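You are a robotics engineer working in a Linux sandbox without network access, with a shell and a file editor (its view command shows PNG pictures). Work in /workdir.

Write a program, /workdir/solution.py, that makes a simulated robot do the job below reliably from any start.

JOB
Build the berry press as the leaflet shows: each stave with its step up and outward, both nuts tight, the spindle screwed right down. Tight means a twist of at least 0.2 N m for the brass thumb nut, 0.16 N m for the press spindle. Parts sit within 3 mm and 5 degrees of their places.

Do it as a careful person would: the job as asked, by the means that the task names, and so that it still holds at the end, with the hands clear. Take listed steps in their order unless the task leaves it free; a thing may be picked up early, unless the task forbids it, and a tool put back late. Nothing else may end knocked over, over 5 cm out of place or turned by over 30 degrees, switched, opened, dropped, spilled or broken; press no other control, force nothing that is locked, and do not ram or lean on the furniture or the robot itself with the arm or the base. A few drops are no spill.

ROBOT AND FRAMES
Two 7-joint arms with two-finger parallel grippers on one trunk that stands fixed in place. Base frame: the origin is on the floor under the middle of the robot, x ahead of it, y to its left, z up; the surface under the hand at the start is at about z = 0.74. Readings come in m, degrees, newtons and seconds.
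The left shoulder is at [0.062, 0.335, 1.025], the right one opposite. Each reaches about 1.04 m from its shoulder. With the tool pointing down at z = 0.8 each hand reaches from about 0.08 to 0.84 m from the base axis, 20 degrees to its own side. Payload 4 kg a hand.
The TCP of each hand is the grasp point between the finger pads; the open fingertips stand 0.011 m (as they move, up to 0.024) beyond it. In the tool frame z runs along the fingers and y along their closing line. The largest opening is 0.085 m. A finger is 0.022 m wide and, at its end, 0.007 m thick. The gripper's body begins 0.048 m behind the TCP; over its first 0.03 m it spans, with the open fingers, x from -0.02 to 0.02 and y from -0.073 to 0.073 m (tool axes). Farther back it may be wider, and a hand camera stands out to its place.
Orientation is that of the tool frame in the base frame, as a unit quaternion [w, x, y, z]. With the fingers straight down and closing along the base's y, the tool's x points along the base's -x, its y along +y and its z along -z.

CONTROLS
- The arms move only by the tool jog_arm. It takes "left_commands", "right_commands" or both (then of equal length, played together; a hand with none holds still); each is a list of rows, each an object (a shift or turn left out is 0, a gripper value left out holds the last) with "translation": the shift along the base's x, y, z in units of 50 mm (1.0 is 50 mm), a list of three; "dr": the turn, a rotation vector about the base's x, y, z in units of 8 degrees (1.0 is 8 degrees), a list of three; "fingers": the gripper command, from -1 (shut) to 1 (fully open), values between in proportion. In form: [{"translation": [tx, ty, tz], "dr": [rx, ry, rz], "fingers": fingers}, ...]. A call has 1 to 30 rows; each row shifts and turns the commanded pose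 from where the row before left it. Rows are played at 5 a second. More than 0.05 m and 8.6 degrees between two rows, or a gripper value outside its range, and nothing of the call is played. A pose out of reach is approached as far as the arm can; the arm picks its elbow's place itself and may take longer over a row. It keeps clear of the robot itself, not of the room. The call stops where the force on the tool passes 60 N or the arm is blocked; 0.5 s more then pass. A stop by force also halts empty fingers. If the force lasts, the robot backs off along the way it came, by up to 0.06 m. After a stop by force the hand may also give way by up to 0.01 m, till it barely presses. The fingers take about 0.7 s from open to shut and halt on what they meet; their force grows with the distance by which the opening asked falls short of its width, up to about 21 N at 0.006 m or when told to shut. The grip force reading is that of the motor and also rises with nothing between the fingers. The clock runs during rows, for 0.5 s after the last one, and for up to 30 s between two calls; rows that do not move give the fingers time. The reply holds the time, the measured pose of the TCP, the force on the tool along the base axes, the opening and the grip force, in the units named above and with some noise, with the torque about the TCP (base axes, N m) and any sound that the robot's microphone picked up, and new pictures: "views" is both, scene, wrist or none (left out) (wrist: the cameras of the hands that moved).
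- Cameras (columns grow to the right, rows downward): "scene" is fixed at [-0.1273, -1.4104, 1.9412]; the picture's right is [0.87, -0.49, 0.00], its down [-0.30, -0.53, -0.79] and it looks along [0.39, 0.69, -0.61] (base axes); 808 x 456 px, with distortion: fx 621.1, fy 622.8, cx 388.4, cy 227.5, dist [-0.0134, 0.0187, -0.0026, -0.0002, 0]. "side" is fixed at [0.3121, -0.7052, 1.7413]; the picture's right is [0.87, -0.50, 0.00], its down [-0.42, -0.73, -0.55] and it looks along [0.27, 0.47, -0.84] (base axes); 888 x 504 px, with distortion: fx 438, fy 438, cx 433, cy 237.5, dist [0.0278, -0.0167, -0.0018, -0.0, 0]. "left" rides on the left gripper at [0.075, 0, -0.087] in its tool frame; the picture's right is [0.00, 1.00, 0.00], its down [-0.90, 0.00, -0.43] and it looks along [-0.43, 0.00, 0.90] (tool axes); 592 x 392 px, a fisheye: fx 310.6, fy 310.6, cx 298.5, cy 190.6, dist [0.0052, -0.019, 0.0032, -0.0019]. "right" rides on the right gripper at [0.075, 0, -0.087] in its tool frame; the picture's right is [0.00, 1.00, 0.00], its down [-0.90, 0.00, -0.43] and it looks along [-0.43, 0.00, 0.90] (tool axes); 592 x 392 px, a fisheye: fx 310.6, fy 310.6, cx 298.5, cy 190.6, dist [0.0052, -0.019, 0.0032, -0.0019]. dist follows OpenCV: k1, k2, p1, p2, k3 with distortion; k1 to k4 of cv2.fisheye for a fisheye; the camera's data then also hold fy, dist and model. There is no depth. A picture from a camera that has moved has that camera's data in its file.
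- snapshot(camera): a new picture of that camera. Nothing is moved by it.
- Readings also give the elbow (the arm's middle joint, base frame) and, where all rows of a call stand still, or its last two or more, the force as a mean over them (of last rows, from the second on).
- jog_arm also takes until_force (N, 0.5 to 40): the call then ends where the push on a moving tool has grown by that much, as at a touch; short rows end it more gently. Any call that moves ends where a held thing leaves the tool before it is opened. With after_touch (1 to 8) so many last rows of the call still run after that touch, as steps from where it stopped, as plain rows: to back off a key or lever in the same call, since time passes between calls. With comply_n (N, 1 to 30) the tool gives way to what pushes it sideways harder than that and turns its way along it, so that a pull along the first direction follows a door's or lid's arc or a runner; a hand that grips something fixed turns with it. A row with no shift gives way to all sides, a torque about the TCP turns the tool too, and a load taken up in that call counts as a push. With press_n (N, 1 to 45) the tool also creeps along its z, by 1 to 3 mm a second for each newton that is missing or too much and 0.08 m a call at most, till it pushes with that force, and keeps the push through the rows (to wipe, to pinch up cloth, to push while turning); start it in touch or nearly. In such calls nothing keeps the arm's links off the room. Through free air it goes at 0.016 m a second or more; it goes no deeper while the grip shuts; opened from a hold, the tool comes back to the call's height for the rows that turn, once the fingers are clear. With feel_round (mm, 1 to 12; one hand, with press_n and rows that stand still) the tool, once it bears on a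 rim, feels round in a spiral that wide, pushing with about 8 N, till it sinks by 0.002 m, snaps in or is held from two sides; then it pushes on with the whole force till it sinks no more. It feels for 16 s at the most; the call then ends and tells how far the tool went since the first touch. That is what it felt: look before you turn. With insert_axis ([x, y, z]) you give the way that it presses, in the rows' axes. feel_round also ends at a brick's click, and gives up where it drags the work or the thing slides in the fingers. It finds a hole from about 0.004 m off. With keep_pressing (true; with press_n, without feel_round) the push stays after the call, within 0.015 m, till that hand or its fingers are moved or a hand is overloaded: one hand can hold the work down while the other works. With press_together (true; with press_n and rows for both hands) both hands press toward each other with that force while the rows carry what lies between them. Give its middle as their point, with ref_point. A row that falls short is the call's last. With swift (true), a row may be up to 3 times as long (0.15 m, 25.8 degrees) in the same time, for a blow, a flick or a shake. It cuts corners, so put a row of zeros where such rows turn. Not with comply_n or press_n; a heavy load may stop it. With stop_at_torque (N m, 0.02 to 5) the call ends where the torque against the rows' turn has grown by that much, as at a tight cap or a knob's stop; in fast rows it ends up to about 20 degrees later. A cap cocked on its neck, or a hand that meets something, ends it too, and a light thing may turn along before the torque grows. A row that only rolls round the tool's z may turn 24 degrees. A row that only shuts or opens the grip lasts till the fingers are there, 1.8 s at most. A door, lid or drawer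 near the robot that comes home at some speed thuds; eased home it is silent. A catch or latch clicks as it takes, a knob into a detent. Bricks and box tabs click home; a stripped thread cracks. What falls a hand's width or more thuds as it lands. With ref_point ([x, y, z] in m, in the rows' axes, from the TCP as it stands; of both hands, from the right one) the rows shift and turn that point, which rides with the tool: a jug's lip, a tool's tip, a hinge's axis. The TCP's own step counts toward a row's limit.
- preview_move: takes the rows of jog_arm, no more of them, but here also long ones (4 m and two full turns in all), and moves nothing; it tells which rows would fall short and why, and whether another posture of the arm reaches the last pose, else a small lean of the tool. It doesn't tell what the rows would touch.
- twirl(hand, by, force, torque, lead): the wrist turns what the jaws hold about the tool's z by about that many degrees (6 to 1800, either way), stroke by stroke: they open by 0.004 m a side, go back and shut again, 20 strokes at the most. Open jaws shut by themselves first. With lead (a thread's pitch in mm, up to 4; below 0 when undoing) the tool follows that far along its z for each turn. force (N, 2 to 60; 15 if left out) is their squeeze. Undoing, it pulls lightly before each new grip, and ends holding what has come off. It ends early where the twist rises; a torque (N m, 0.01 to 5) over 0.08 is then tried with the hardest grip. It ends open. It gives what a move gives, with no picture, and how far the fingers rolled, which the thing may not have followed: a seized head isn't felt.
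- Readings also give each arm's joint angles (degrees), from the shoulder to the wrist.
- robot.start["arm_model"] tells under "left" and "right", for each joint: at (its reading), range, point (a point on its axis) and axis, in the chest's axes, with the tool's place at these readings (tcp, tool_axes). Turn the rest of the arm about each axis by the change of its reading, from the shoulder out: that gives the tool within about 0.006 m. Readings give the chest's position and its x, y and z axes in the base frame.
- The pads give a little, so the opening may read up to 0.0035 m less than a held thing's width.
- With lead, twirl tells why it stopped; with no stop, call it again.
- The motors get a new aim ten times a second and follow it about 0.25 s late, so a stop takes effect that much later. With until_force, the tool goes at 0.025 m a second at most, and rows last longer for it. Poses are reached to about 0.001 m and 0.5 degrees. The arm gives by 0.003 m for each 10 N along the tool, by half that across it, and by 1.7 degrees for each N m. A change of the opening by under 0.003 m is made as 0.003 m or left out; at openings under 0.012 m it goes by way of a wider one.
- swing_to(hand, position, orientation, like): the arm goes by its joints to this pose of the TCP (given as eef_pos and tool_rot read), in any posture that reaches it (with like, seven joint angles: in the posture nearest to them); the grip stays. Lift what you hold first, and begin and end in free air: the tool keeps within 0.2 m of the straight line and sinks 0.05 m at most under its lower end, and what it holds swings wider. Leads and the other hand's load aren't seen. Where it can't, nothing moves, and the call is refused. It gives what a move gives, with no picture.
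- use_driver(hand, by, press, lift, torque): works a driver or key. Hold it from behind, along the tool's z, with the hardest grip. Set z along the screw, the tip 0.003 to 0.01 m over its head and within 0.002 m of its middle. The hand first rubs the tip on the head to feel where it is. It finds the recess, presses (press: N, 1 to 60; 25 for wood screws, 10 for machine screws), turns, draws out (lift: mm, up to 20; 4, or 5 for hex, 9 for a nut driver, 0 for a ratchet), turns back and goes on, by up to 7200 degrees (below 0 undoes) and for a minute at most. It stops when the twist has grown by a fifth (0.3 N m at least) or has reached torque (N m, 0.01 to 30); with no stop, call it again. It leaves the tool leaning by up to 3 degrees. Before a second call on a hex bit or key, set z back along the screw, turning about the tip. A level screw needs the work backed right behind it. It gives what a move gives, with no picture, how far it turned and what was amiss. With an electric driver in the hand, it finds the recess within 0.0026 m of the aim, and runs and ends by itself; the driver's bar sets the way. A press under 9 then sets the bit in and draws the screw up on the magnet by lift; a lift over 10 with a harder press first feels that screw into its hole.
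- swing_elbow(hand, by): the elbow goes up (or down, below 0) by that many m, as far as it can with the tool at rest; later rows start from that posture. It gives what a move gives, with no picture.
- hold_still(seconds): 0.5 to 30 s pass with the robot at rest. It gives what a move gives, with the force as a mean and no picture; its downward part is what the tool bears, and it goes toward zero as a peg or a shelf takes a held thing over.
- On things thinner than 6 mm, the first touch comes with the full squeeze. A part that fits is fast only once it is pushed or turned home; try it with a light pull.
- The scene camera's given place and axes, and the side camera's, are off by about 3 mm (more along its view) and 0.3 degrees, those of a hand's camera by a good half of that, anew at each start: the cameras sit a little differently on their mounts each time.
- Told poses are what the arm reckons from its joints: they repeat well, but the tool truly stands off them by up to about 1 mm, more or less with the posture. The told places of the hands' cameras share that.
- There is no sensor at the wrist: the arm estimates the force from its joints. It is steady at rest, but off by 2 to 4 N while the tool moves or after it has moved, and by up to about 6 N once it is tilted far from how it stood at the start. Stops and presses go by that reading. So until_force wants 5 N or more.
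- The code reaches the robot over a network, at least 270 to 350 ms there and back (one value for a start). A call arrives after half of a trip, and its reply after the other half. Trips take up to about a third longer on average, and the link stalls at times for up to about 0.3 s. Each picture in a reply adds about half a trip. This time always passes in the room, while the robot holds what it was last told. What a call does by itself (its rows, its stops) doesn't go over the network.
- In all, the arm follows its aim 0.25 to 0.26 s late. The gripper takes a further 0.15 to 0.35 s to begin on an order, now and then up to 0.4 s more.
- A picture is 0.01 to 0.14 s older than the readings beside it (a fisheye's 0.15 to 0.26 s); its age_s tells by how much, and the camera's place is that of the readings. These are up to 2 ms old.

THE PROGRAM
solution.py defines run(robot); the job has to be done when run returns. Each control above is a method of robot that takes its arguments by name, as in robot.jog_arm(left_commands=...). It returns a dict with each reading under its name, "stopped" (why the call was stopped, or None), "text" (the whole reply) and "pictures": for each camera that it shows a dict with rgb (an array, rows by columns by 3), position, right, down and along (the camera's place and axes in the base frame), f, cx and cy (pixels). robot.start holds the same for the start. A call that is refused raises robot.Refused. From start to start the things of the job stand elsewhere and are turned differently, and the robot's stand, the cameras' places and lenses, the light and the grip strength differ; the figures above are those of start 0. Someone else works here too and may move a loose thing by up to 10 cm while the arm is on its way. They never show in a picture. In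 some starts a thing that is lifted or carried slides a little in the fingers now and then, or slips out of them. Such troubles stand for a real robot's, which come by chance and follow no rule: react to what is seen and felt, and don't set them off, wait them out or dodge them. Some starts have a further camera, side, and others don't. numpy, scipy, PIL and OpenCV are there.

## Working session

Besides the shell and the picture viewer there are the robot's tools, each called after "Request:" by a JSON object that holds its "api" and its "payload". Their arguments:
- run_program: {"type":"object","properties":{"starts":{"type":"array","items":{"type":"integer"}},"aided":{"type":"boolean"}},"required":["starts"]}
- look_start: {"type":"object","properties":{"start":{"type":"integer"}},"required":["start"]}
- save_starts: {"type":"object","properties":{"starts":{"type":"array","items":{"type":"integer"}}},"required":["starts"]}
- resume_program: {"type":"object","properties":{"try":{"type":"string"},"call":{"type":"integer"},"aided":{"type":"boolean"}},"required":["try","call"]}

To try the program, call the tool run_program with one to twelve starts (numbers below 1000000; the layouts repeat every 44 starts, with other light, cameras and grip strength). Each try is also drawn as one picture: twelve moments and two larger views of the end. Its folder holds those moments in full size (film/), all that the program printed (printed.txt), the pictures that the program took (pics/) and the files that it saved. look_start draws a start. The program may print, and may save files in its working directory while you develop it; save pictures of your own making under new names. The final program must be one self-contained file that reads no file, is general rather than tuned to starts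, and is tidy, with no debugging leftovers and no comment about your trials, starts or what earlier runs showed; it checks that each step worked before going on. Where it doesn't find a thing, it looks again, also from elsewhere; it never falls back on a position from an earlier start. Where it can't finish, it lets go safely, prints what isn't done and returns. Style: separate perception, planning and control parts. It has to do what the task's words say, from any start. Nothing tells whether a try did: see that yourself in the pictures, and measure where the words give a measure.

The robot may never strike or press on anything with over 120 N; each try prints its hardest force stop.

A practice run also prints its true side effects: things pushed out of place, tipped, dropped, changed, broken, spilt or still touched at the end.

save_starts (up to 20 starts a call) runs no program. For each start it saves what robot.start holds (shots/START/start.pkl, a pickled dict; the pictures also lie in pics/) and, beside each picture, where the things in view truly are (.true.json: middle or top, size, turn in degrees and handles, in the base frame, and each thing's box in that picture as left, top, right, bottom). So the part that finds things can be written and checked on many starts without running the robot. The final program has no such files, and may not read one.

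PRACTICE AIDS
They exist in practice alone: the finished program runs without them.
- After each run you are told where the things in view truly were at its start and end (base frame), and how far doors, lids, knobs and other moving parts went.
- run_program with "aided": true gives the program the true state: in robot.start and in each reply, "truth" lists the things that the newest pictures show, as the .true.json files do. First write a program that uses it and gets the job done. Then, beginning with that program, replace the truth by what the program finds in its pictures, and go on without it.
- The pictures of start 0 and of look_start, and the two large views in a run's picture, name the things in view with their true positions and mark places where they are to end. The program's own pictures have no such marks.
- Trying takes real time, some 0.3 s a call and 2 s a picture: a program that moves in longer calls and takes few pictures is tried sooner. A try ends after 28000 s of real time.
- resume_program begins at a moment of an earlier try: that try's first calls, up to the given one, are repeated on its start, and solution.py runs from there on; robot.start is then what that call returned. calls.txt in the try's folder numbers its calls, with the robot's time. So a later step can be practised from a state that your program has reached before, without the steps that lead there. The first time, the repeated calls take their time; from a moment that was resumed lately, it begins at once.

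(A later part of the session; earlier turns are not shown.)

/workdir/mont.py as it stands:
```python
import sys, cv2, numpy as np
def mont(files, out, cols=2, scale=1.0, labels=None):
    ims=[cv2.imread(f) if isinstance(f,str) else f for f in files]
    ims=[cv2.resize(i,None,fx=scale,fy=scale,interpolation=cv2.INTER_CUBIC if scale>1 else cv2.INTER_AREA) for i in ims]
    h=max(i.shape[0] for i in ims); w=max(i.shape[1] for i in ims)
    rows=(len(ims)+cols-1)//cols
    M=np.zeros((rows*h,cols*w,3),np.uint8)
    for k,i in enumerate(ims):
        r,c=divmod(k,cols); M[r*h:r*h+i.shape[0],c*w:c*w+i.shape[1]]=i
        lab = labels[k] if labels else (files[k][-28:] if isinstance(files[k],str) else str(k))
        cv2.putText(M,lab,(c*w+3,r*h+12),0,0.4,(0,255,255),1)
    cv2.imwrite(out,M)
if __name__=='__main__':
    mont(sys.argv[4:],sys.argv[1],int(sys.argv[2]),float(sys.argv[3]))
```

```bash
cd /workdir; cat > dev/util.py <<'E'
import numpy as np, cv2, pickle, glob, json, os, sys
sys.path.insert(0,'/workdir')
from mont import mont
def load(f):
    if f.endswith('.pkl'): return pickle.load(open(f,'rb'))
    d=json.load(open(f.replace('.png','.json'))); d['rgb']=cv2.imread(f)[:,:,::-1].copy()
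    for k in('position','right','down','along','dist'): d[k]=np.array(d[k])
    return d
def bgr(p): return np.ascontiguousarray(p['rgb'][:,:,::-1])
def proj(p,P):
    P=np.asarray(P,float); C=np.array([p['right'],p['down'],p['along']])
    u,_,vt=np.linalg.svd(C); C=u@vt
    q=(P-p['position'])@C.T
    if p['model']=='fisheye':
        r=np.hypot(q[...,0],q[...,1]); th=np.arctan2(r,q[...,2]); k=p['dist']; t2=th*th
        s=th*(1+t2*(k[0]+t2*(k[1]+t2*(k[2]+t2*k[3]))))/np.maximum(r,1e-12)
        x,y=q[...,0]*s,q[...,1]*s
    else:
        x,y=q[...,0]/q[...,2],q[...,1]/q[...,2]; k=p['dist']; r2=x*x+y*y; s=1+r2*(k[0]+r2*(k[1]+r2*k[4]))
        x,y=x*s+2*k[2]*x*y+k[3]*(r2+2*x*x), y*s+k[2]*(r2+2*y*y)+2*k[3]*x*y
    return np.stack([p['f']*x+p['cx'],p['fy']*y+p['cy']],-1)
def ray(p,uv):
    uv=np.asarray(uv,float); C=np.array([p['right'],p['down'],p['along']]); u,_,vt=np.linalg.svd(C); C=u@vt
    x=(uv[...,0]-p['cx'])/p['f']; y=(uv[...,1]-p['cy'])/p['fy']; rd=np.hypot(x,y); th=rd.copy(); k=p['dist']
    for _ in range(10):
        t2=th*th; th=rd/(1+t2*(k[0]+t2*(k[1]+t2*(k[2]+t2*k[3]))))
    s=np.sin(th)/np.maximum(rd,1e-12)
    return np.stack([x*s,y*s,np.cos(th)],-1)@C
def onz(p,uv,z):
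    d=ray(p,uv); return p['position']+d*((z-p['position'][2])/d[...,2])[...,None]
def tri(obs):
    A=np.zeros((3,3)); b=np.zeros(3)
    for p,uv in obs:
        d=ray(p,uv); M=np.eye(3)-np.outer(d,d); A+=M; b+=M@p['position']
    X=np.linalg.solve(A,b); return X,[np.round(proj(p,X)-uv,2).tolist() for p,uv in obs]
def ortho(p,c,z,half,res=0.00025,yaw=0,grid=0):
    n=int(round(2*half/res)); a=(np.arange(n)-(n-1)/2)*res
    U,V=np.meshgrid(a,a); cs,sn=np.cos(np.radians(yaw)),np.sin(np.radians(yaw))
    P=np.stack([c[0]+cs*V-sn*U,c[1]+sn*V+cs*U,np.full_like(U,z)],-1)
    uv=proj(p,P).astype(np.float32)
    im=cv2.remap(bgr(p),uv[...,0],uv[...,1],cv2.INTER_CUBIC)
    if grid:
        for g in np.arange(-int(half/grid),int(half/grid)+1)*grid:
            for h in np.arange(-int(half/grid),int(half/grid)+1)*grid:
                cv2.circle(im,(int(round(g/res+(n-1)/2)),int(round(h/res+(n-1)/2))),1 if (g or h) else 3,(0,0,255),-1)
    return im
def crop(p,uv,h,s,w=None):
    w=w or h
    u,v=int(uv[0]),int(uv[1]); im=cv2.copyMakeBorder(bgr(p),300,300,300,300,0)[v+300-h:v+300+h,u+300-w:u+300+w]
    return cv2.resize(im,None,fx=s,fy=s,interpolation=cv2.INTER_CUBIC)
E
python3 - <<'E'
import sys; sys.path.insert(0,'/workdir/dev')
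from util import *
fs=sorted(glob.glob('runs/005_start5/x*.pkl')); P=[load(f) for f in fs]
mont([bgr(p) for p in P[:9]],'v/a.png',3,1.1,[f[-14:] for f in fs[:9]])
mont([bgr(p) for p in P[10:]],'v/b.png',3,1.1,[f[-14:] for f in fs[10:]])
E
```

```text
(no output)
```

View /workdir/v/a.png

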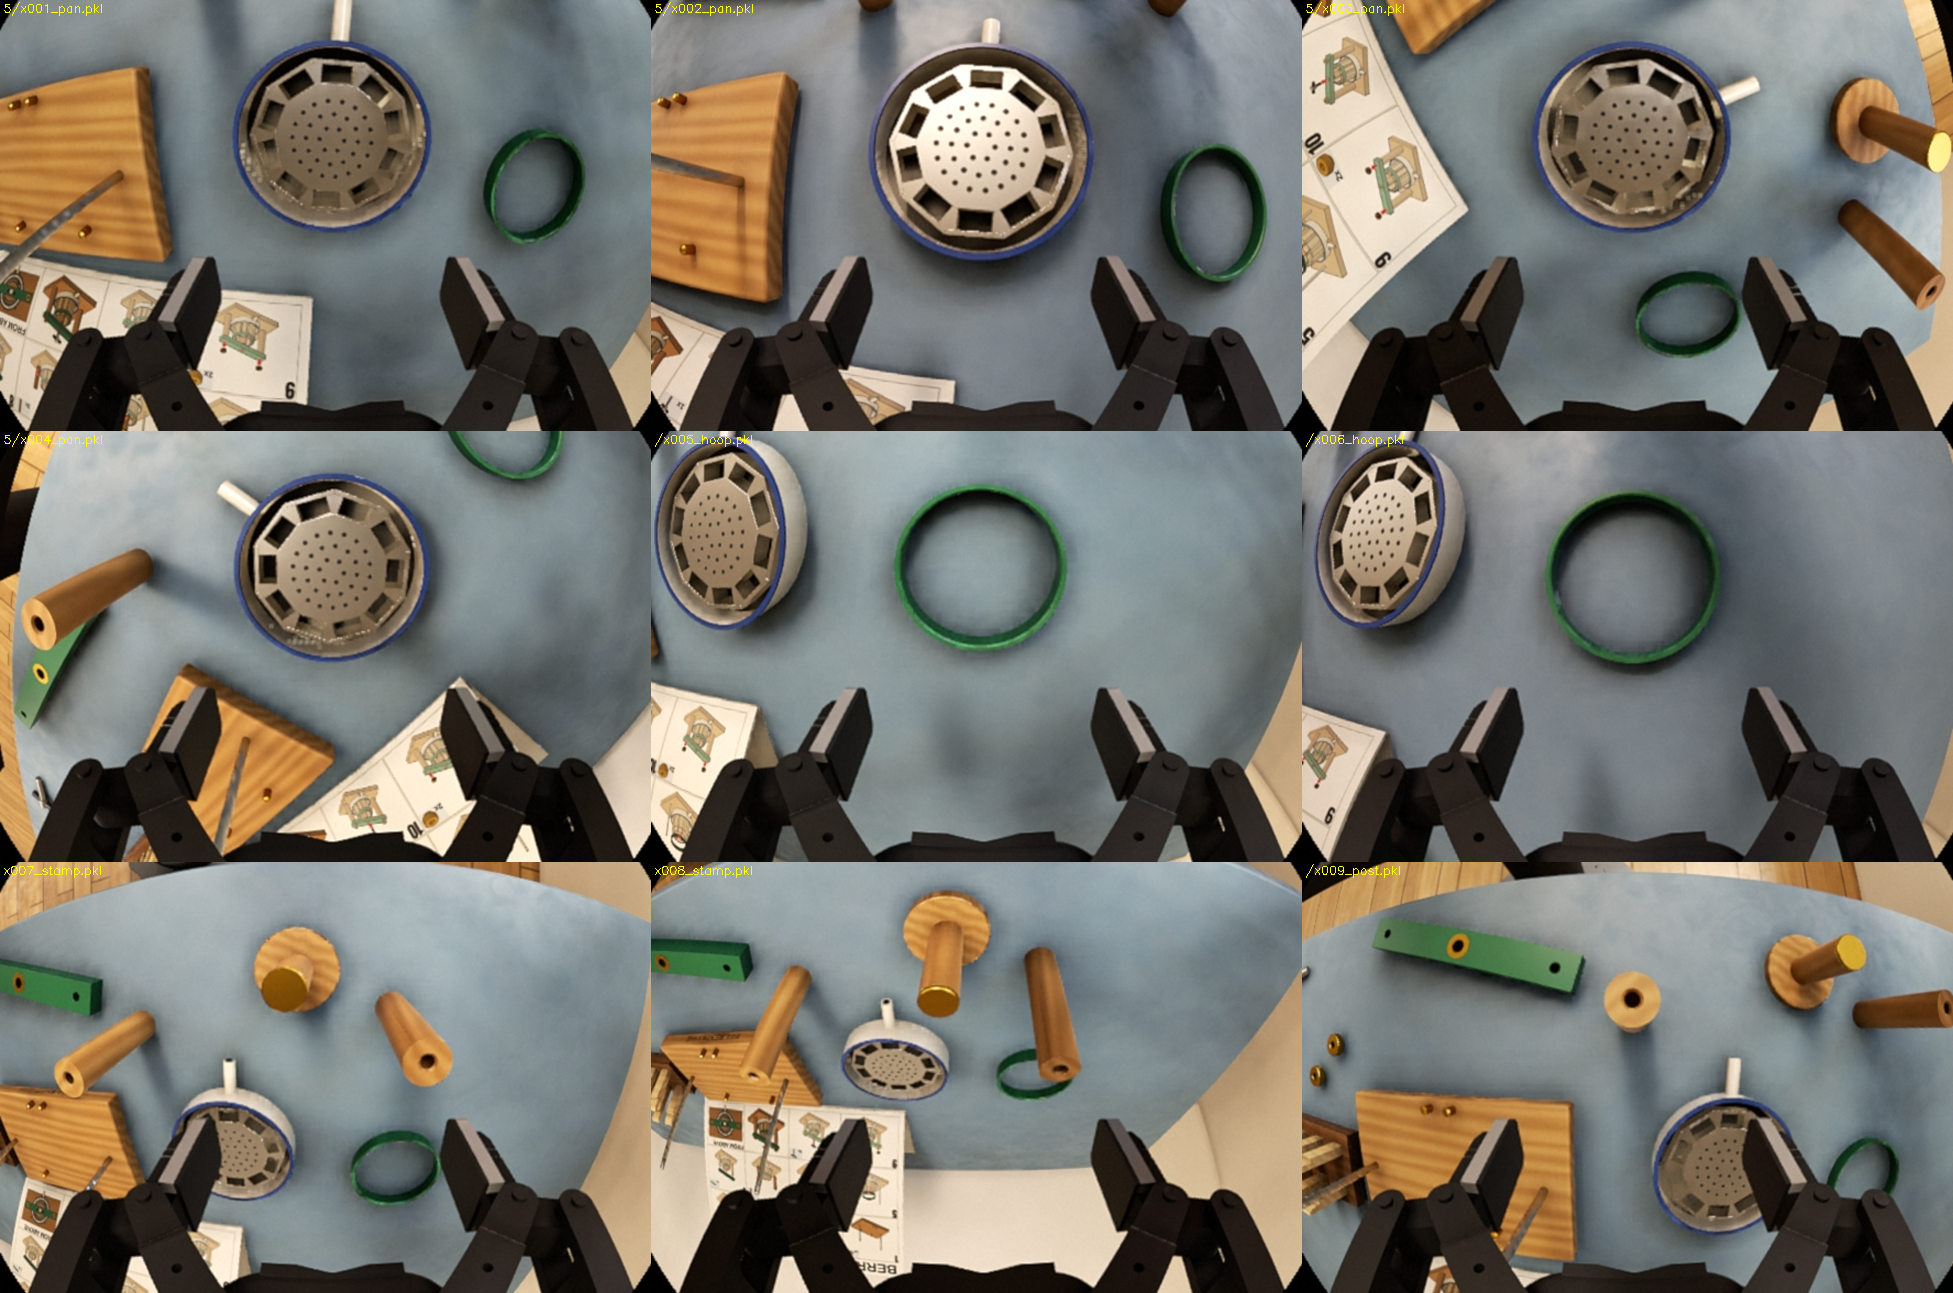

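View /workdir/v/b.png

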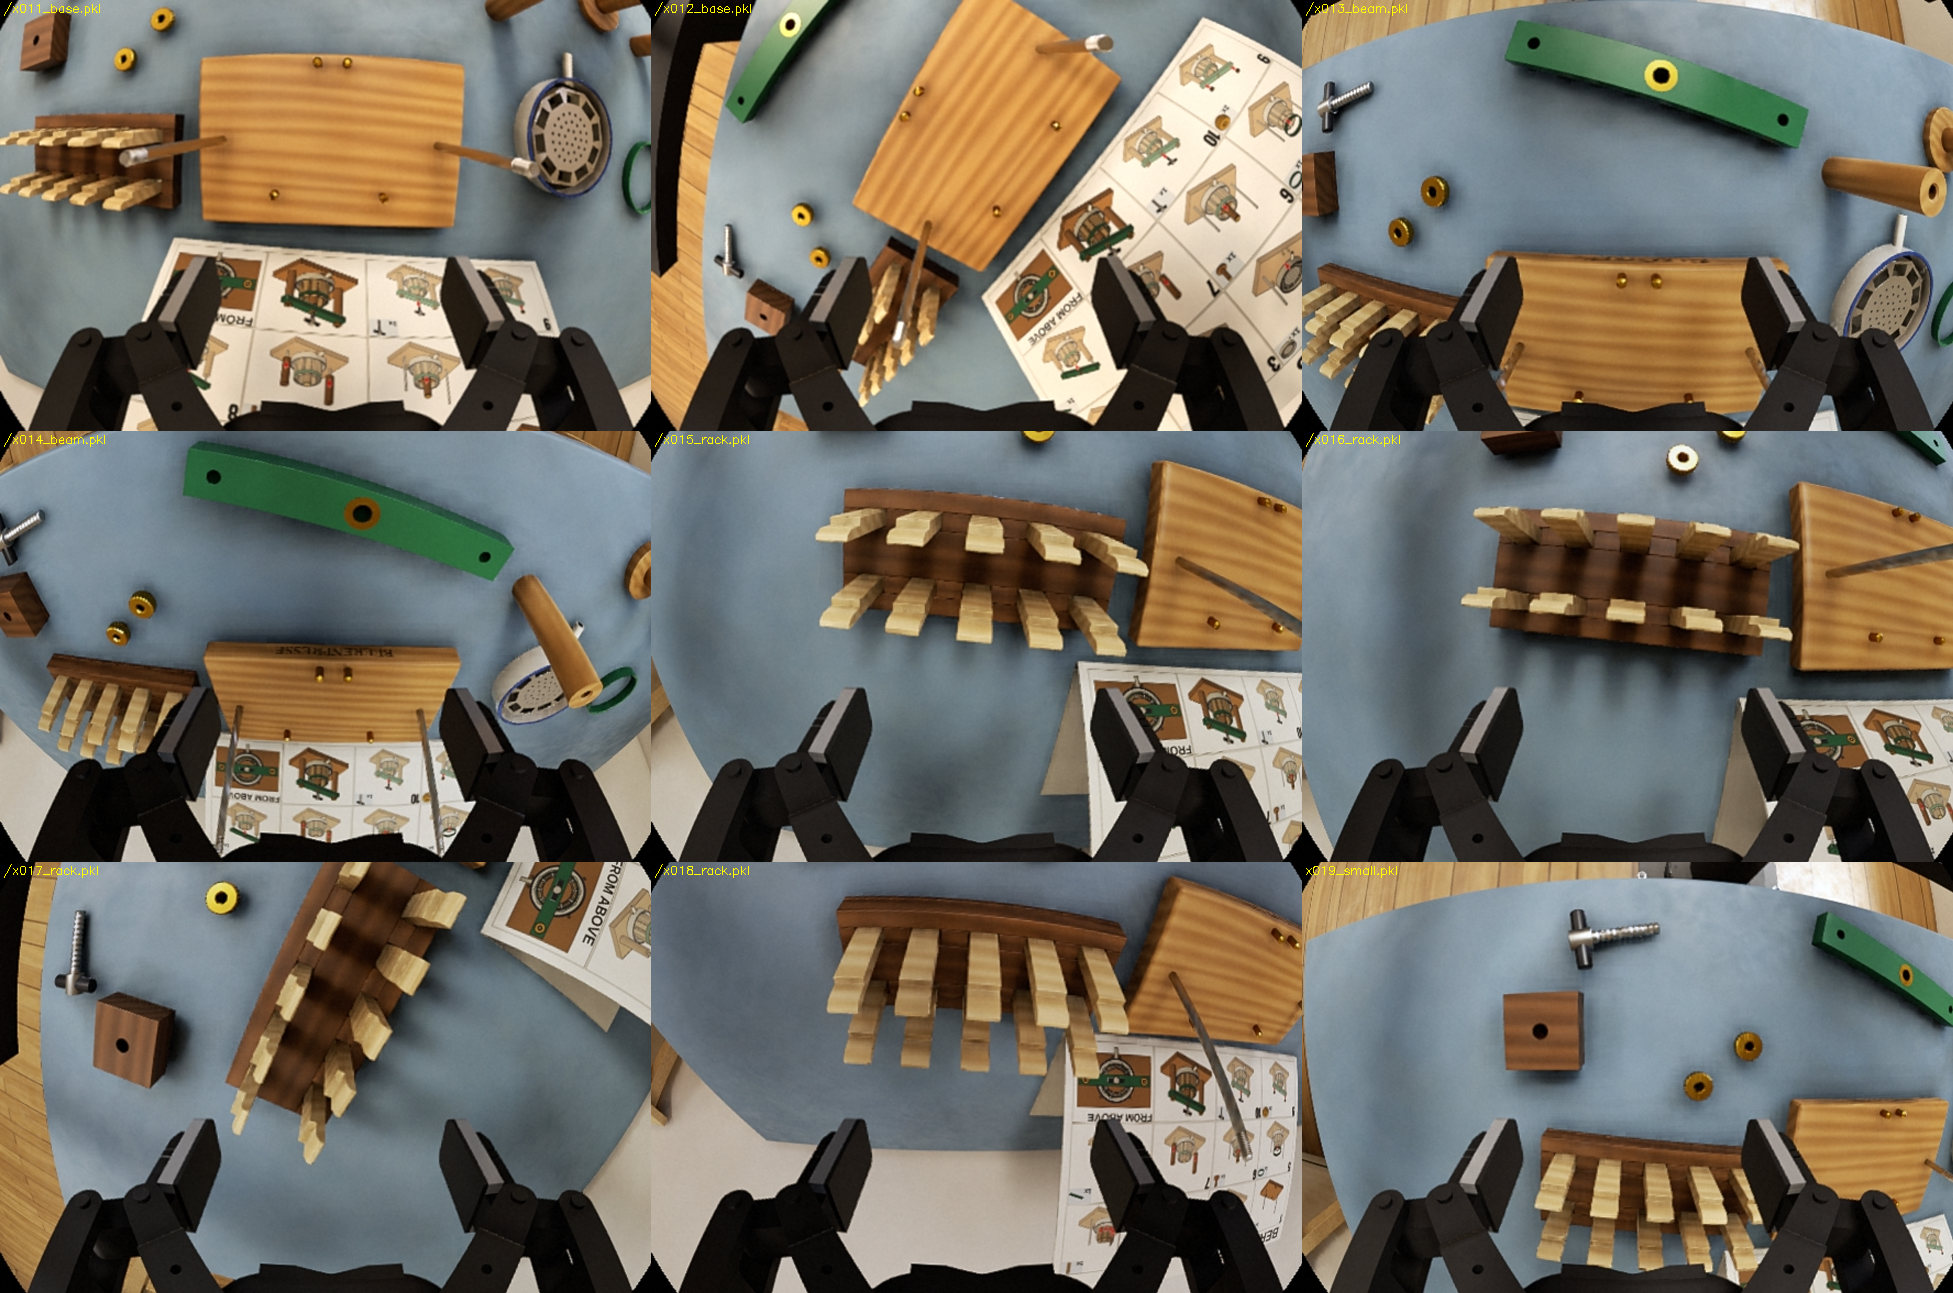

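```bash
cd /workdir; python3 - <<'E'
import sys; sys.path.insert(0,'/workdir/dev')
from util import *
def top(s):
    d=pickle.load(open(f'shots/{s}/start.pkl','rb'))
    xs=np.arange(0.2,1.05,0.0025); ys=np.arange(-0.8,0.7,0.0025)
    Y,X=np.meshgrid(ys,xs); P=np.stack([X,Y,np.full_like(X,0.755)],-1)
    best=np.full(X.shape,1e9); out=np.zeros(X.shape+(3,),np.uint8)
    for c in('left','right'):
        p=d['pictures'][c]; uv=proj(p,P).astype(np.float32)
        im=cv2.remap(bgr(p),uv[...,0],uv[...,1],cv2.INTER_LINEAR)
        dist=np.linalg.norm(P-p['position'],axis=-1)+(im.max(-1)<45)*0.3+(im.max(-1)==0)*5
        m=dist<best; out[m]=im[m]; best[m]=dist[m]
    return out[::-1,::-1]
mont([top(s) for s in range(16)],'v/a.png',4,0.82,[str(s) for s in range(16)])
mont([top(s) for s in range(16,32)],'v/b.png',4,0.82,[str(s) for s in range(16,32)])
for s in range(32):
    d=pickle.load(open(f'shots/{s}/start.pkl','rb'))
    T=json.load(open(f'shots/{s}/pics/000_scene.true.json'))['things']
    b=[t for t in T if 'base' in t['name']][0]; p=[t for t in T if 'pan' in t['name']][0]; st=[t for t in T if 'stave' in t['name']]
    print(s,len(T),'base',b['centre'][:2],b['yaw'],'pan',p['yaw'],'st',set(t['yaw'] for t in st),'tilt',set(t['tilt'] for t in T),np.round(d['left_eef_pos'],2),np.round(d['right_eef_pos'],2),d['pictures']['left']['f'],d['pictures']['left']['rgb'].shape[:2],d['pictures']['right']['f'],len(d['pictures']))
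E
```

```text
0 16 base [0.694, -0.103] -90.0 pan -87.0 st {-90.0} tilt {0} [0.45 0.09 1.07] [ 0.49 -0.36  0.99] 310.6 (392, 592) 310.6 4
1 16 base [0.6, 0.015] -91.0 pan -90.0 st {-90.0} tilt {0} [0.44 0.13 1.07] [ 0.5  -0.2   0.99] 310.6 (392, 592) 310.6 4
2 16 base [0.616, 0.005] -95.0 pan -78.0 st {-88.0} tilt {0} [0.5  0.22 1.  ] [ 0.43 -0.16  1.08] 310.6 (392, 592) 310.6 4
3 16 base [0.681, -0.037] -89.0 pan -94.0 st {-120.0} tilt {0} [0.43 0.16 1.06] [ 0.29 -0.59  1.09] 310.6 (392, 592) 310.6 4
4 16 base [0.571, -0.156] -6.0 pan -142.0 st {-83.0} tilt {0} [0.46 0.05 1.  ] [ 0.46 -0.43  1.05] 310.6 (392, 592) 310.6 4
5 16 base [0.576, 0.033] -92.0 pan -95.0 st {-96.0} tilt {0} [0.5  0.22 1.04] [ 0.49 -0.23  1.  ] 310.6 (392, 592) 310.6 4
6 16 base [0.601, -0.04] -85.0 pan -85.0 st {-101.0} tilt {0} [0.52 0.17 1.03] [ 0.49 -0.24  1.06] 310.6 (392, 592) 310.6 4
7 16 base [0.701, -0.073] -94.0 pan -71.0 st {-73.0} tilt {0} [0.45 0.1  1.03] [ 0.47 -0.27  1.09] 310.6 (392, 592) 310.6 4
8 16 base [0.598, -0.088] -92.0 pan -90.0 st {-96.0} tilt {0} [0.53 0.12 0.99] [ 0.46 -0.3   1.06] 310.6 (392, 592) 310.6 4
9 16 base [0.611, -0.021] -83.0 pan -75.0 st {-79.0} tilt {0} [0.42 0.2  1.07] [ 0.47 -0.27  1.07] 310.6 (392, 592) 310.6 4
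10 16 base [0.685, -0.007] -80.0 pan -92.0 st {-81.0} tilt {0} [0.51 0.19 0.99] [ 0.5  -0.21  1.03] 310.6 (392, 592) 310.6 4
11 16 base [0.667, -0.07] -2.0 pan 5.0 st {-59.0} tilt {0} [0.51 0.2  0.99] [ 0.28 -0.6   1.07] 310.6 (392, 592) 310.6 4
12 16 base [0.646, 0.033] -99.0 pan -90.0 st {-74.0} tilt {0} [0.52 0.17 1.  ] [ 0.5  -0.22  1.  ] 310.6 (392, 592) 310.6 4
13 16 base [0.639, -0.035] -93.0 pan -85.0 st {-107.0} tilt {0} [0.43 0.16 1.07] [ 0.47 -0.27  1.03] 310.6 (392, 592) 310.6 4
14 16 base [0.594, 0.005] -98.0 pan -91.0 st {-109.0} tilt {0} [0.43 0.17 1.09] [ 0.49 -0.23  1.06] 310.6 (392, 592) 310.6 4
15 16 base [0.631, 0.006] -168.0 pan -74.0 st {-86.0} tilt {0} [0.43 0.15 1.1 ] [ 0.4  -0.66  1.03] 310.6 (392, 592) 310.6 4
16 16 base [0.572, -0.043] 95.0 pan -100.0 st {-105.0} tilt {0} [0.5  0.21 1.  ] [ 0.47 -0.27  1.05] 310.6 (392, 592) 310.6 4
17 16 base [0.591, -0.096] 90.0 pan -112.0 st {-96.0} tilt {0} [0.37 0.04 1.04] [ 0.46 -0.28  1.06] 310.6 (392, 592) 310.6 4
18 16 base [0.637, 0.005] -79.0 pan -92.0 st {-78.0} tilt {0} [0.45 0.11 1.09] [ 0.49 -0.23  1.04] 310.6 (392, 592) 310.6 4
19 16 base [0.656, -0.017] -89.0 pan -95.0 st {-107.0} tilt {0} [0.53 0.14 1.02] [ 0.48 -0.25  1.02] 310.6 (392, 592) 310.6 4
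20 16 base [0.657, -0.047] -91.0 pan -86.0 st {-93.0} tilt {0} [0.45 0.12 1.07] [ 0.37 -0.69  0.99] 310.6 (392, 592) 310.6 4
21 16 base [0.592, -0.104] -92.0 pan -96.0 st {-90.0} tilt {0} [0.58 0.07 1.03] [ 0.41 -0.36  1.09] 310.6 (392, 592) 310.6 4
22 16 base [0.729, -0.16] 84.0 pan -88.0 st {-110.0} tilt {0} [0.46 0.05 1.  ] [ 0.49 -0.39  1.03] 310.6 (392, 592) 310.6 4
23 16 base [0.538, 0.042] -92.0 pan -82.0 st {-75.0} tilt {0} [0.51 0.19 1.04] [ 0.43 -0.15  1.08] 310.6 (392, 592) 310.6 4
24 16 base [0.564, -0.161] 5.0 pan -94.0 st {-84.0} tilt {0} [0.45 0.09 1.06] [ 0.42 -0.35  1.08] 310.6 (392, 592) 310.6 4
25 16 base [0.629, -0.157] -84.0 pan -85.0 st {-104.0} tilt {0} [0.38 0.01 1.09] [ 0.46 -0.43  1.07] 310.6 (392, 592) 310.6 4
26 16 base [0.66, -0.013] -100.0 pan -87.0 st {-89.0} tilt {0} [0.43 0.16 1.07] [ 0.47 -0.27  1.09] 310.6 (392, 592) 310.6 4
27 16 base [0.7, -0.124] 93.0 pan -93.0 st {-117.0} tilt {0} [0.45 0.08 1.08] [ 0.33 -0.72  1.02] 310.6 (392, 592) 310.6 4
28 16 base [0.56, 0.053] -79.0 pan 95.0 st {-87.0} tilt {0} [0.48 0.26 1.07] [ 0.5  -0.22  1.03] 310.6 (392, 592) 310.6 4
29 16 base [0.645, -0.038] -104.0 pan 116.0 st {-91.0} tilt {0} [0.53 0.1  1.02] [ 0.48 -0.26  1.08] 310.6 (392, 592) 310.6 4
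30 16 base [0.682, -0.121] -110.0 pan -87.0 st {-93.0} tilt {0} [0.45 0.07 1.03] [ 0.26 -0.61  1.07] 310.6 (392, 592) 310.6 4
31 16 base [0.566, 0.01] -89.0 pan -148.0 st {-83.0} tilt {0} [0.49 0.23 1.01] [ 0.48 -0.25  1.05] 310.6 (392, 592) 310.6 4
```

View /workdir/v/a.png

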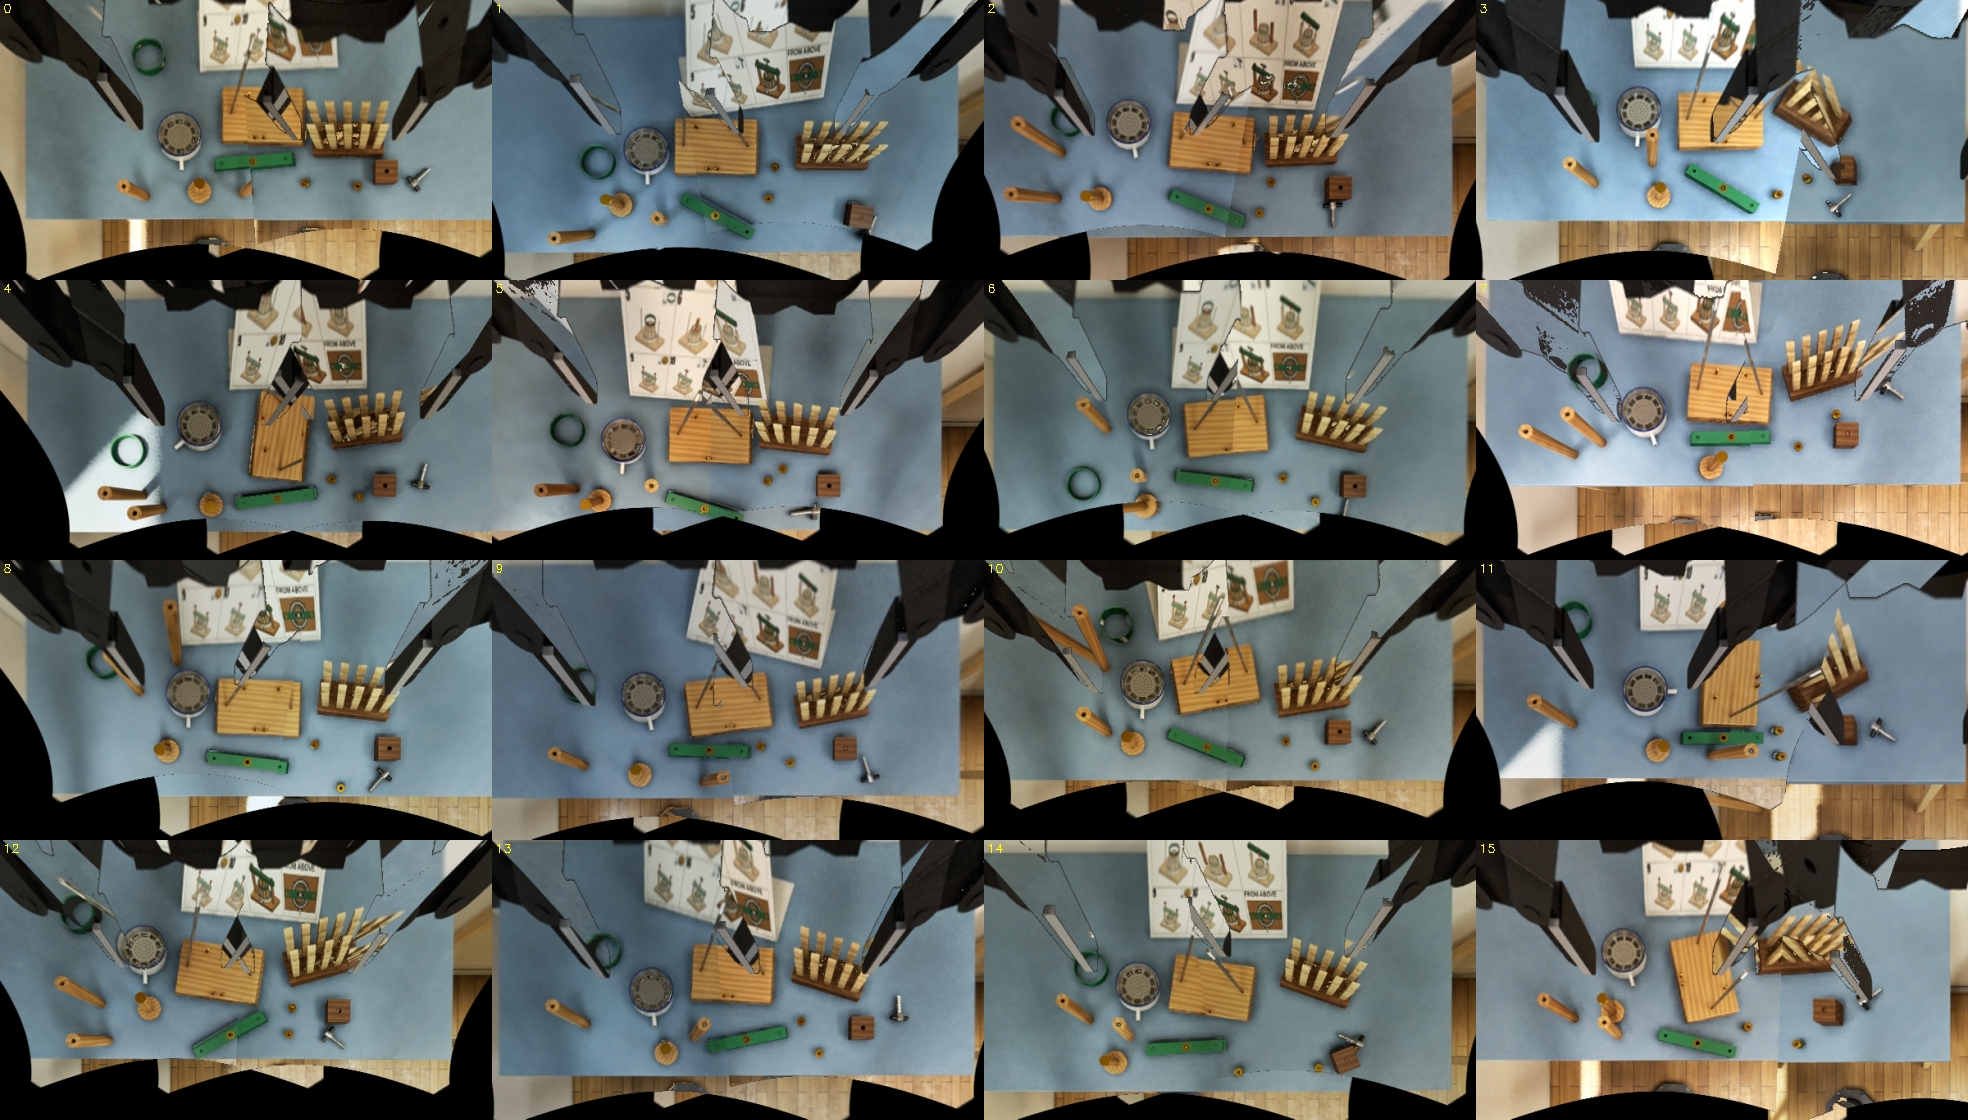

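View /workdir/v/b.png

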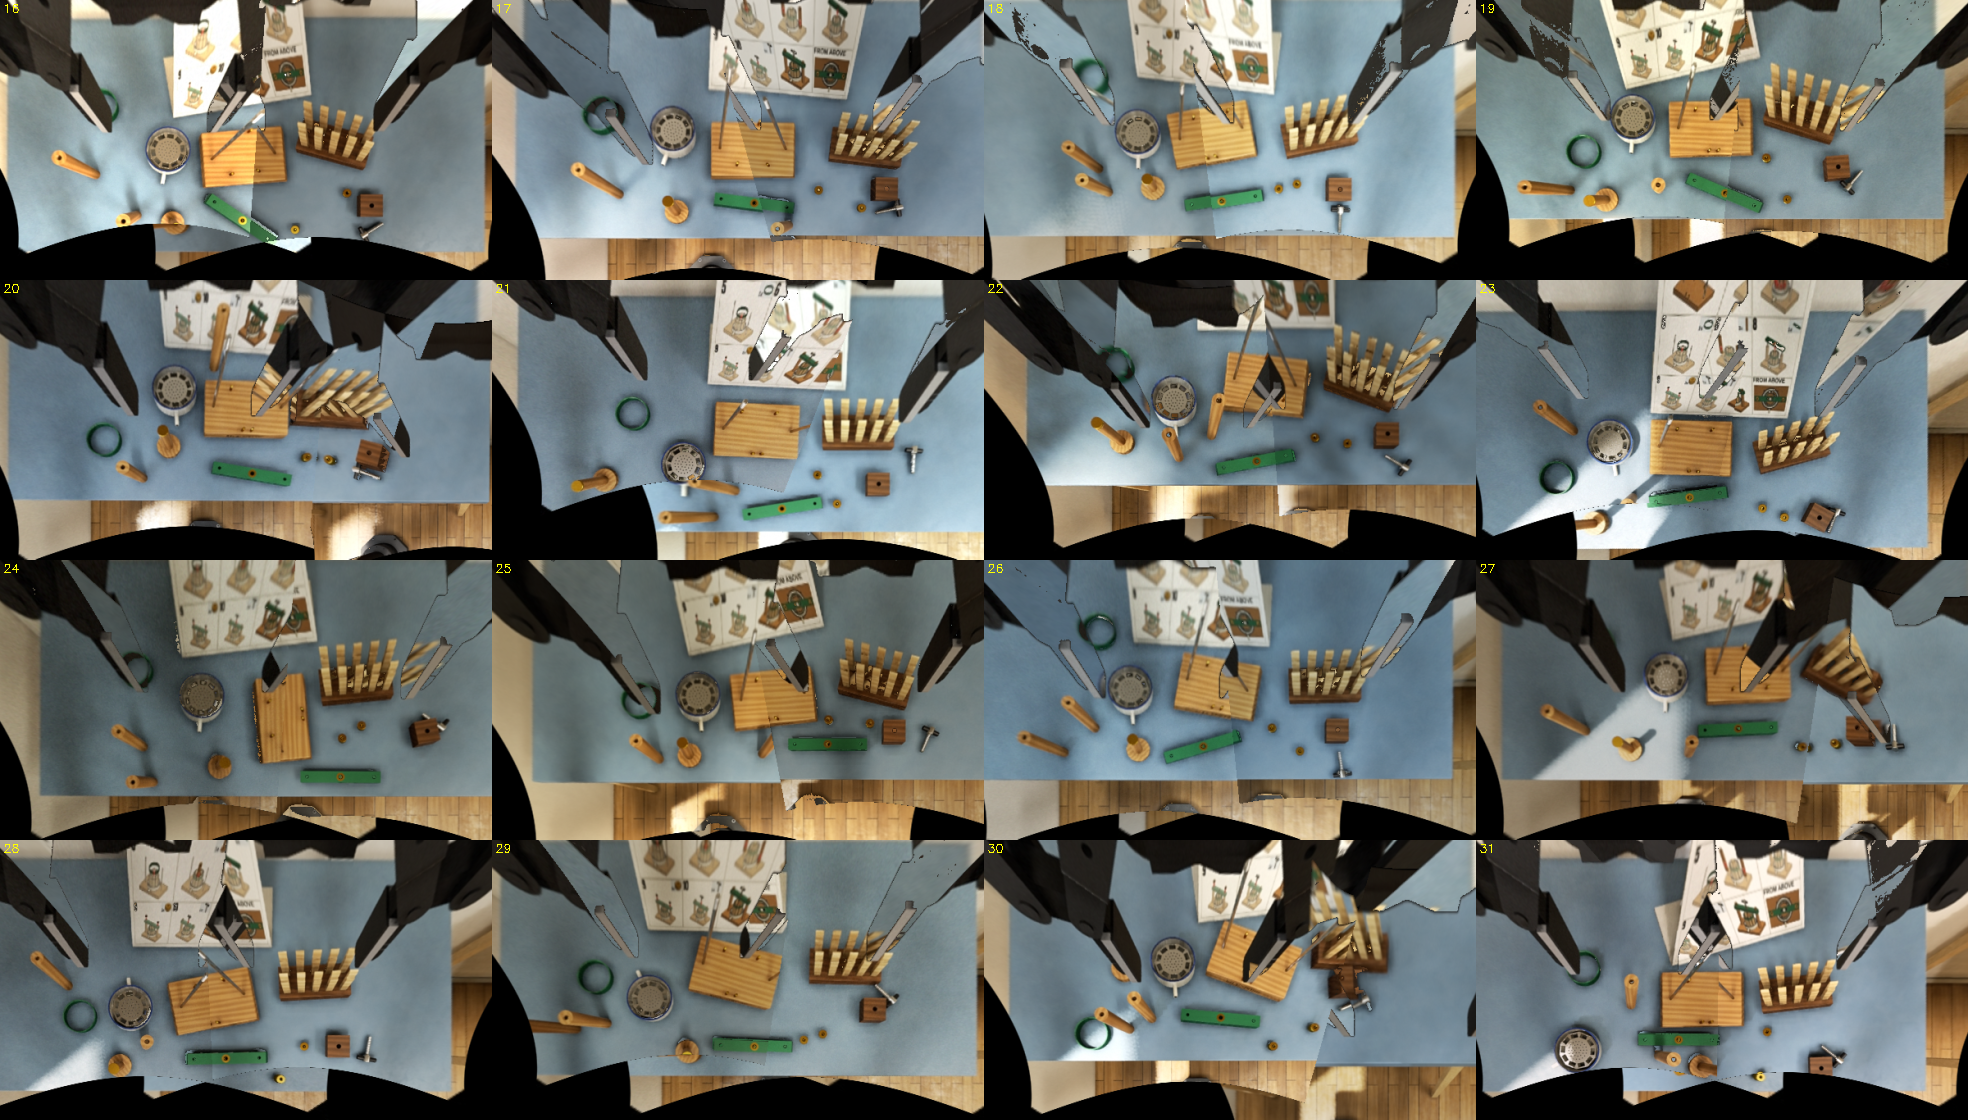

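```bash
cd /workdir; python3 - <<'E'
import sys; sys.path.insert(0,'/workdir/dev')
from util import *
fs=sorted(glob.glob('runs/005_start5/x*.pkl')); P=[load(f) for f in fs]
c=[0.559,0.2956]
mont([ortho(P[i],c,0.765,0.075,0.00018,-5,0.01) for i in (0,1)],'v/a.png',2,1.0)
print(set(tuple(t['foot_top_z']) for s in range(32) for t in json.load(open(f'shots/{s}/pics/000_scene.true.json'))['things']))
for s in range(32):
    d=pickle.load(open(f'shots/{s}/start.pkl','rb')); print(s,d['pictures']['left']['cx'],d['pictures']['left']['cy'],d['pictures']['left']['dist'],d['pictures']['right']['cx'],end=' | ') if s<3 else 0
E
```

```text
{(0.745, 0.84), (0.74, 0.837), (0.74, 0.864), (0.74, 0.77), (0.74, 0.756), (0.74, 0.932)}
0 298.5 190.6 [ 0.0052 -0.019   0.0032 -0.0019] 298.5 | 1 298.5 190.6 [ 0.0052 -0.019   0.0032 -0.0019] 298.5 | 2 298.5 190.6 [ 0.0052 -0.019   0.0032 -0.0019] 298.5 | 
```

View /workdir/v/a.png

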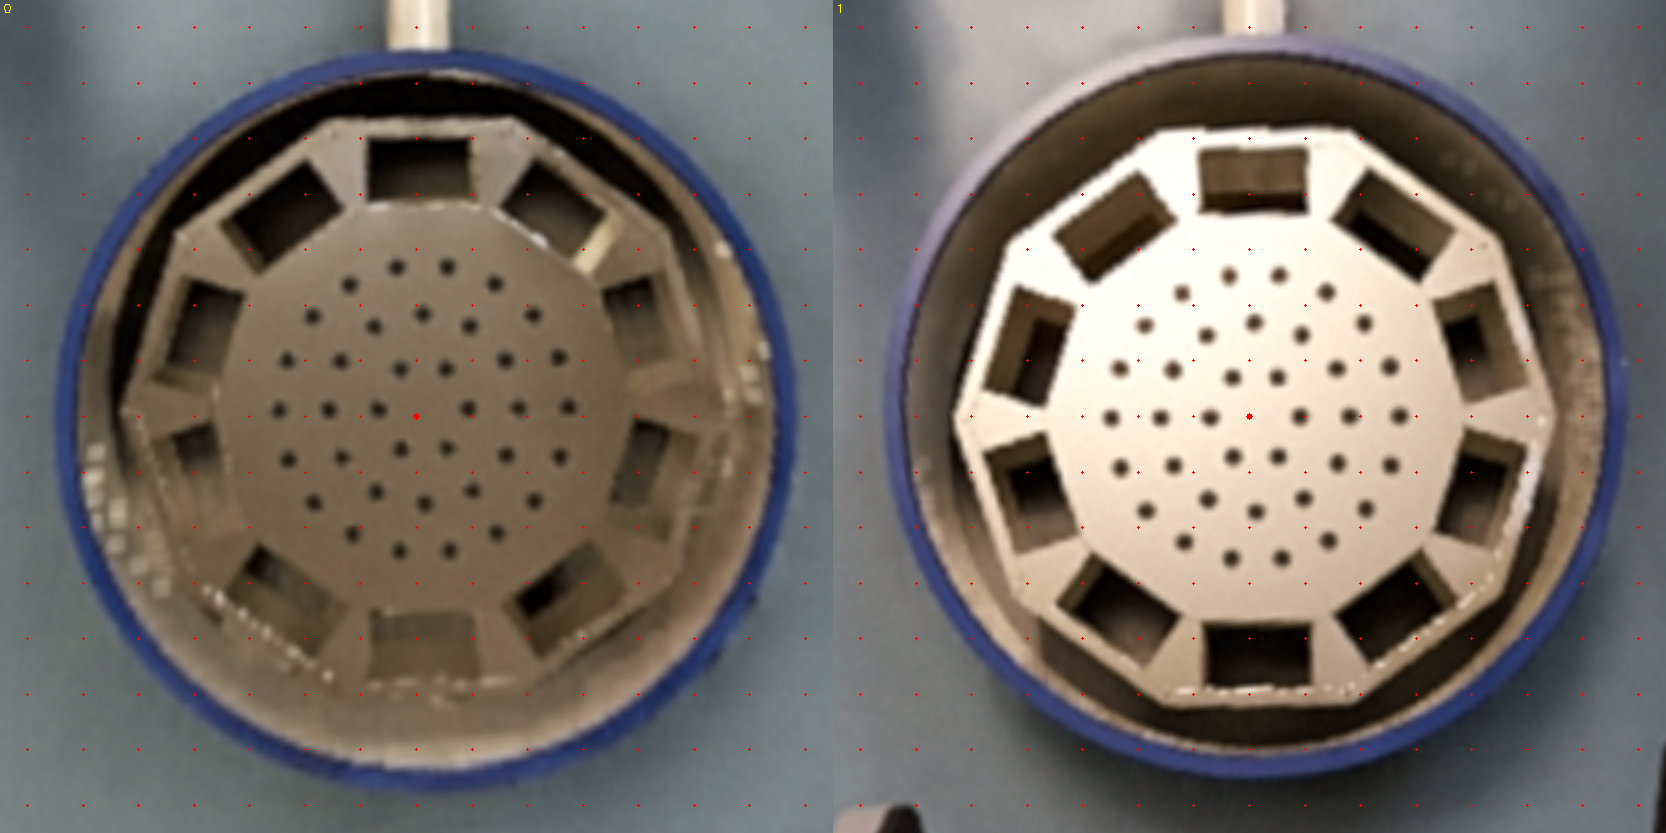

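```bash
cd /workdir; cat > dev/cal0.py <<'E'
import sys; sys.path.insert(0,'/workdir/dev')
from util import *
from scipy.optimize import least_squares
from scipy.spatial.transform import Rotation as Rot
def corr(p,h):
    C=np.array([p['right'],p['down'],p['along']]); u,_,vt=np.linalg.svd(C); C=u@vt
    q=dict(p); q['position']=p['position']+C.T@h[:3]; C2=Rot.from_rotvec(h[3:6]).as_matrix().T@C
    q['right'],q['down'],q['along']=C2; return q
def holes(x,y,z,yaw,r=(0.008,0.017,0.026)):
    P=[]
    for n,rr in zip((6,12,18),r):
        a=yaw+np.arange(n)*2*np.pi/n
        P.append(np.stack([x+rr*np.cos(a),y+rr*np.sin(a),np.full(n,z)],-1))
    return np.vstack(P)
def spots(p,P,win=3):
    g=p['rgb'].astype(np.float32).mean(-1); g=np.log(g+8)
    d=cv2.GaussianBlur(g,(0,0),1.2)-cv2.GaussianBlur(g,(0,0),3)
    out=[]
    for u,v in proj(p,P):
        i,j=int(round(v)),int(round(u)); w=d[i-win:i+win+1,j-win:j+win+1]; a,b=np.unravel_index(w.argmin(),w.shape); i+=a-win; j+=b-win
        du=0.5*(d[i,j-1]-d[i,j+1])/(d[i,j-1]-2*d[i,j]+d[i,j+1]); dv=0.5*(d[i-1,j]-d[i+1,j])/(d[i-1,j]-2*d[i,j]+d[i+1,j])
        out.append([j+du,i+dv])
    return np.array(out)
if __name__=='__main__':
    fs=sorted(glob.glob('runs/005_start5/x*.pkl')); P=[load(f) for f in fs]
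    use=[0,1,2,3]
    x=np.array([0.559,0.2968,0.762,np.radians(-95),0,0,0,0,0,0,.008,.017,.026])
    for it in range(3):
        if it==2: use=[0,1,2,3,4,5,10]
        obs=[spots(corr(P[i],x[4:10]),holes(*x[:4],x[10:]),4 if it==0 else 2) for i in use]
        def f(x): return np.concatenate([(proj(corr(P[i],x[4:10]),holes(*x[:4],x[10:]))-o).ravel() for i,o in zip(use,obs)]+[x[4:7]/0.002*0.5,x[7:10]/0.003*0.5])
        s=least_squares(f,x,loss='soft_l1',f_scale=0.5,x_scale=0.001); x=s.x
        print(np.round(x[:3],4),np.degrees(x[3]),np.round(x[4:7]*1000,2),np.round(np.degrees(x[7:10]),2),np.round(x[10:]*1000,2))
        r=s.fun[:-6].reshape(len(use),-1,2); print(np.round(r.mean(1),2).tolist(),np.round(r.std(1),2).tolist())
    np.save('dev/h5.npy',x[4:10])
    for i in range(4):
        p=P[i]; rd=p['reading']; q=rd['left_tool_rot']; R=Rot.from_quat(q[1:]+q[:1]).as_matrix()
        print(np.round(R.T@(p['position']-rd['left_eef_pos']),4), np.round(R.T@p['along'],4), np.round(R.T@p['right'],4),q)
E
python3 dev/cal0.py
```

```text
[0.5584 0.2962 0.7619] -94.48725043151991 [ 0.45 -0.06 -0.2 ] [-0.01 -0.28 -0.09] [ 8.31 17.35 26.33]
[[-0.22, -0.13], [0.08, -0.0], [0.02, 0.09], [0.09, 0.04]] [[0.1, 0.1], [0.1, 0.1], [0.1, 0.08], [0.1, 0.09]]
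[0.5584 0.2962 0.7619] -94.48725029110783 [ 0.45 -0.06 -0.2 ] [-0.01 -0.28 -0.09] [ 8.31 17.35 26.33]
[[-0.22, -0.13], [0.08, -0.0], [0.02, 0.09], [0.09, 0.04]] [[0.1, 0.1], [0.1, 0.1], [0.1, 0.08], [0.1, 0.09]]
[0.5584 0.2962 0.7618] -94.52655643113486 [-0.06  0.65 -2.21] [ 0.07 -0.16 -0.01] [ 8.4  17.52 26.6 ]
[[-0.26, -0.08], [0.15, 0.02], [-0.02, 0.1], [0.07, 0.09], [0.06, -0.08], [-0.05, -0.0], [0.03, -0.08]] [[0.1, 0.1], [0.09, 0.1], [0.09, 0.08], [0.1, 0.09], [0.06, 0.09], [0.08, 0.07], [0.05, 0.06]]
[ 0.0766  0.0003 -0.0867] [-4.319e-01  3.000e-04  9.020e-01] [ 2.e-04  1.e+00 -3.e-04] [0.0, 0.0, 1.0, 0.001]
[ 0.0758  0.     -0.0868] [-4.298e-01 -4.000e-04  9.029e-01] [5.e-04 1.e+00 7.e-04] [-0.25, 0.0, 0.968, 0.001]
[ 0.0755  0.0006 -0.087 ] [-4.288e-01  7.000e-04  9.035e-01] [-4.e-04  1.e+00 -1.e-03] [0.0, -0.501, 0.865, -0.001]
[ 0.0756 -0.0006 -0.0871] [-4.295e-01  2.000e-04  9.031e-01] [-0.e+00  1.e+00 -3.e-04] [0.002, 0.472, 0.882, 0.002]
```

```bash
cd /workdir; cat > dev/m1.py <<'E'
import sys; sys.path.insert(0,'/workdir/dev')
from util import *
from cal0 import corr
fs=sorted(glob.glob('runs/005_start5/x*.pkl')); P=[load(f) for f in fs]
h=np.load('dev/h5.npy'); P=[corr(p,h) if i<12 else p for i,p in enumerate(P)]
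c=[0.576,0.033]
A=[ortho(P[i],c,0.762,0.135,0.0003,-2,0.01) for i in (9,10)]
A=[a[130:-130] for a in A]
B=[ortho(P[i],[0.385,0.02],0.76,0.135,0.0003,-2,0.01)[250:-250] for i in (12,13)]
cv2.imwrite('v/a.png',np.vstack([np.hstack(A),np.hstack(B)]))
E
python3 dev/m1.py
```

```text
(no output)
```

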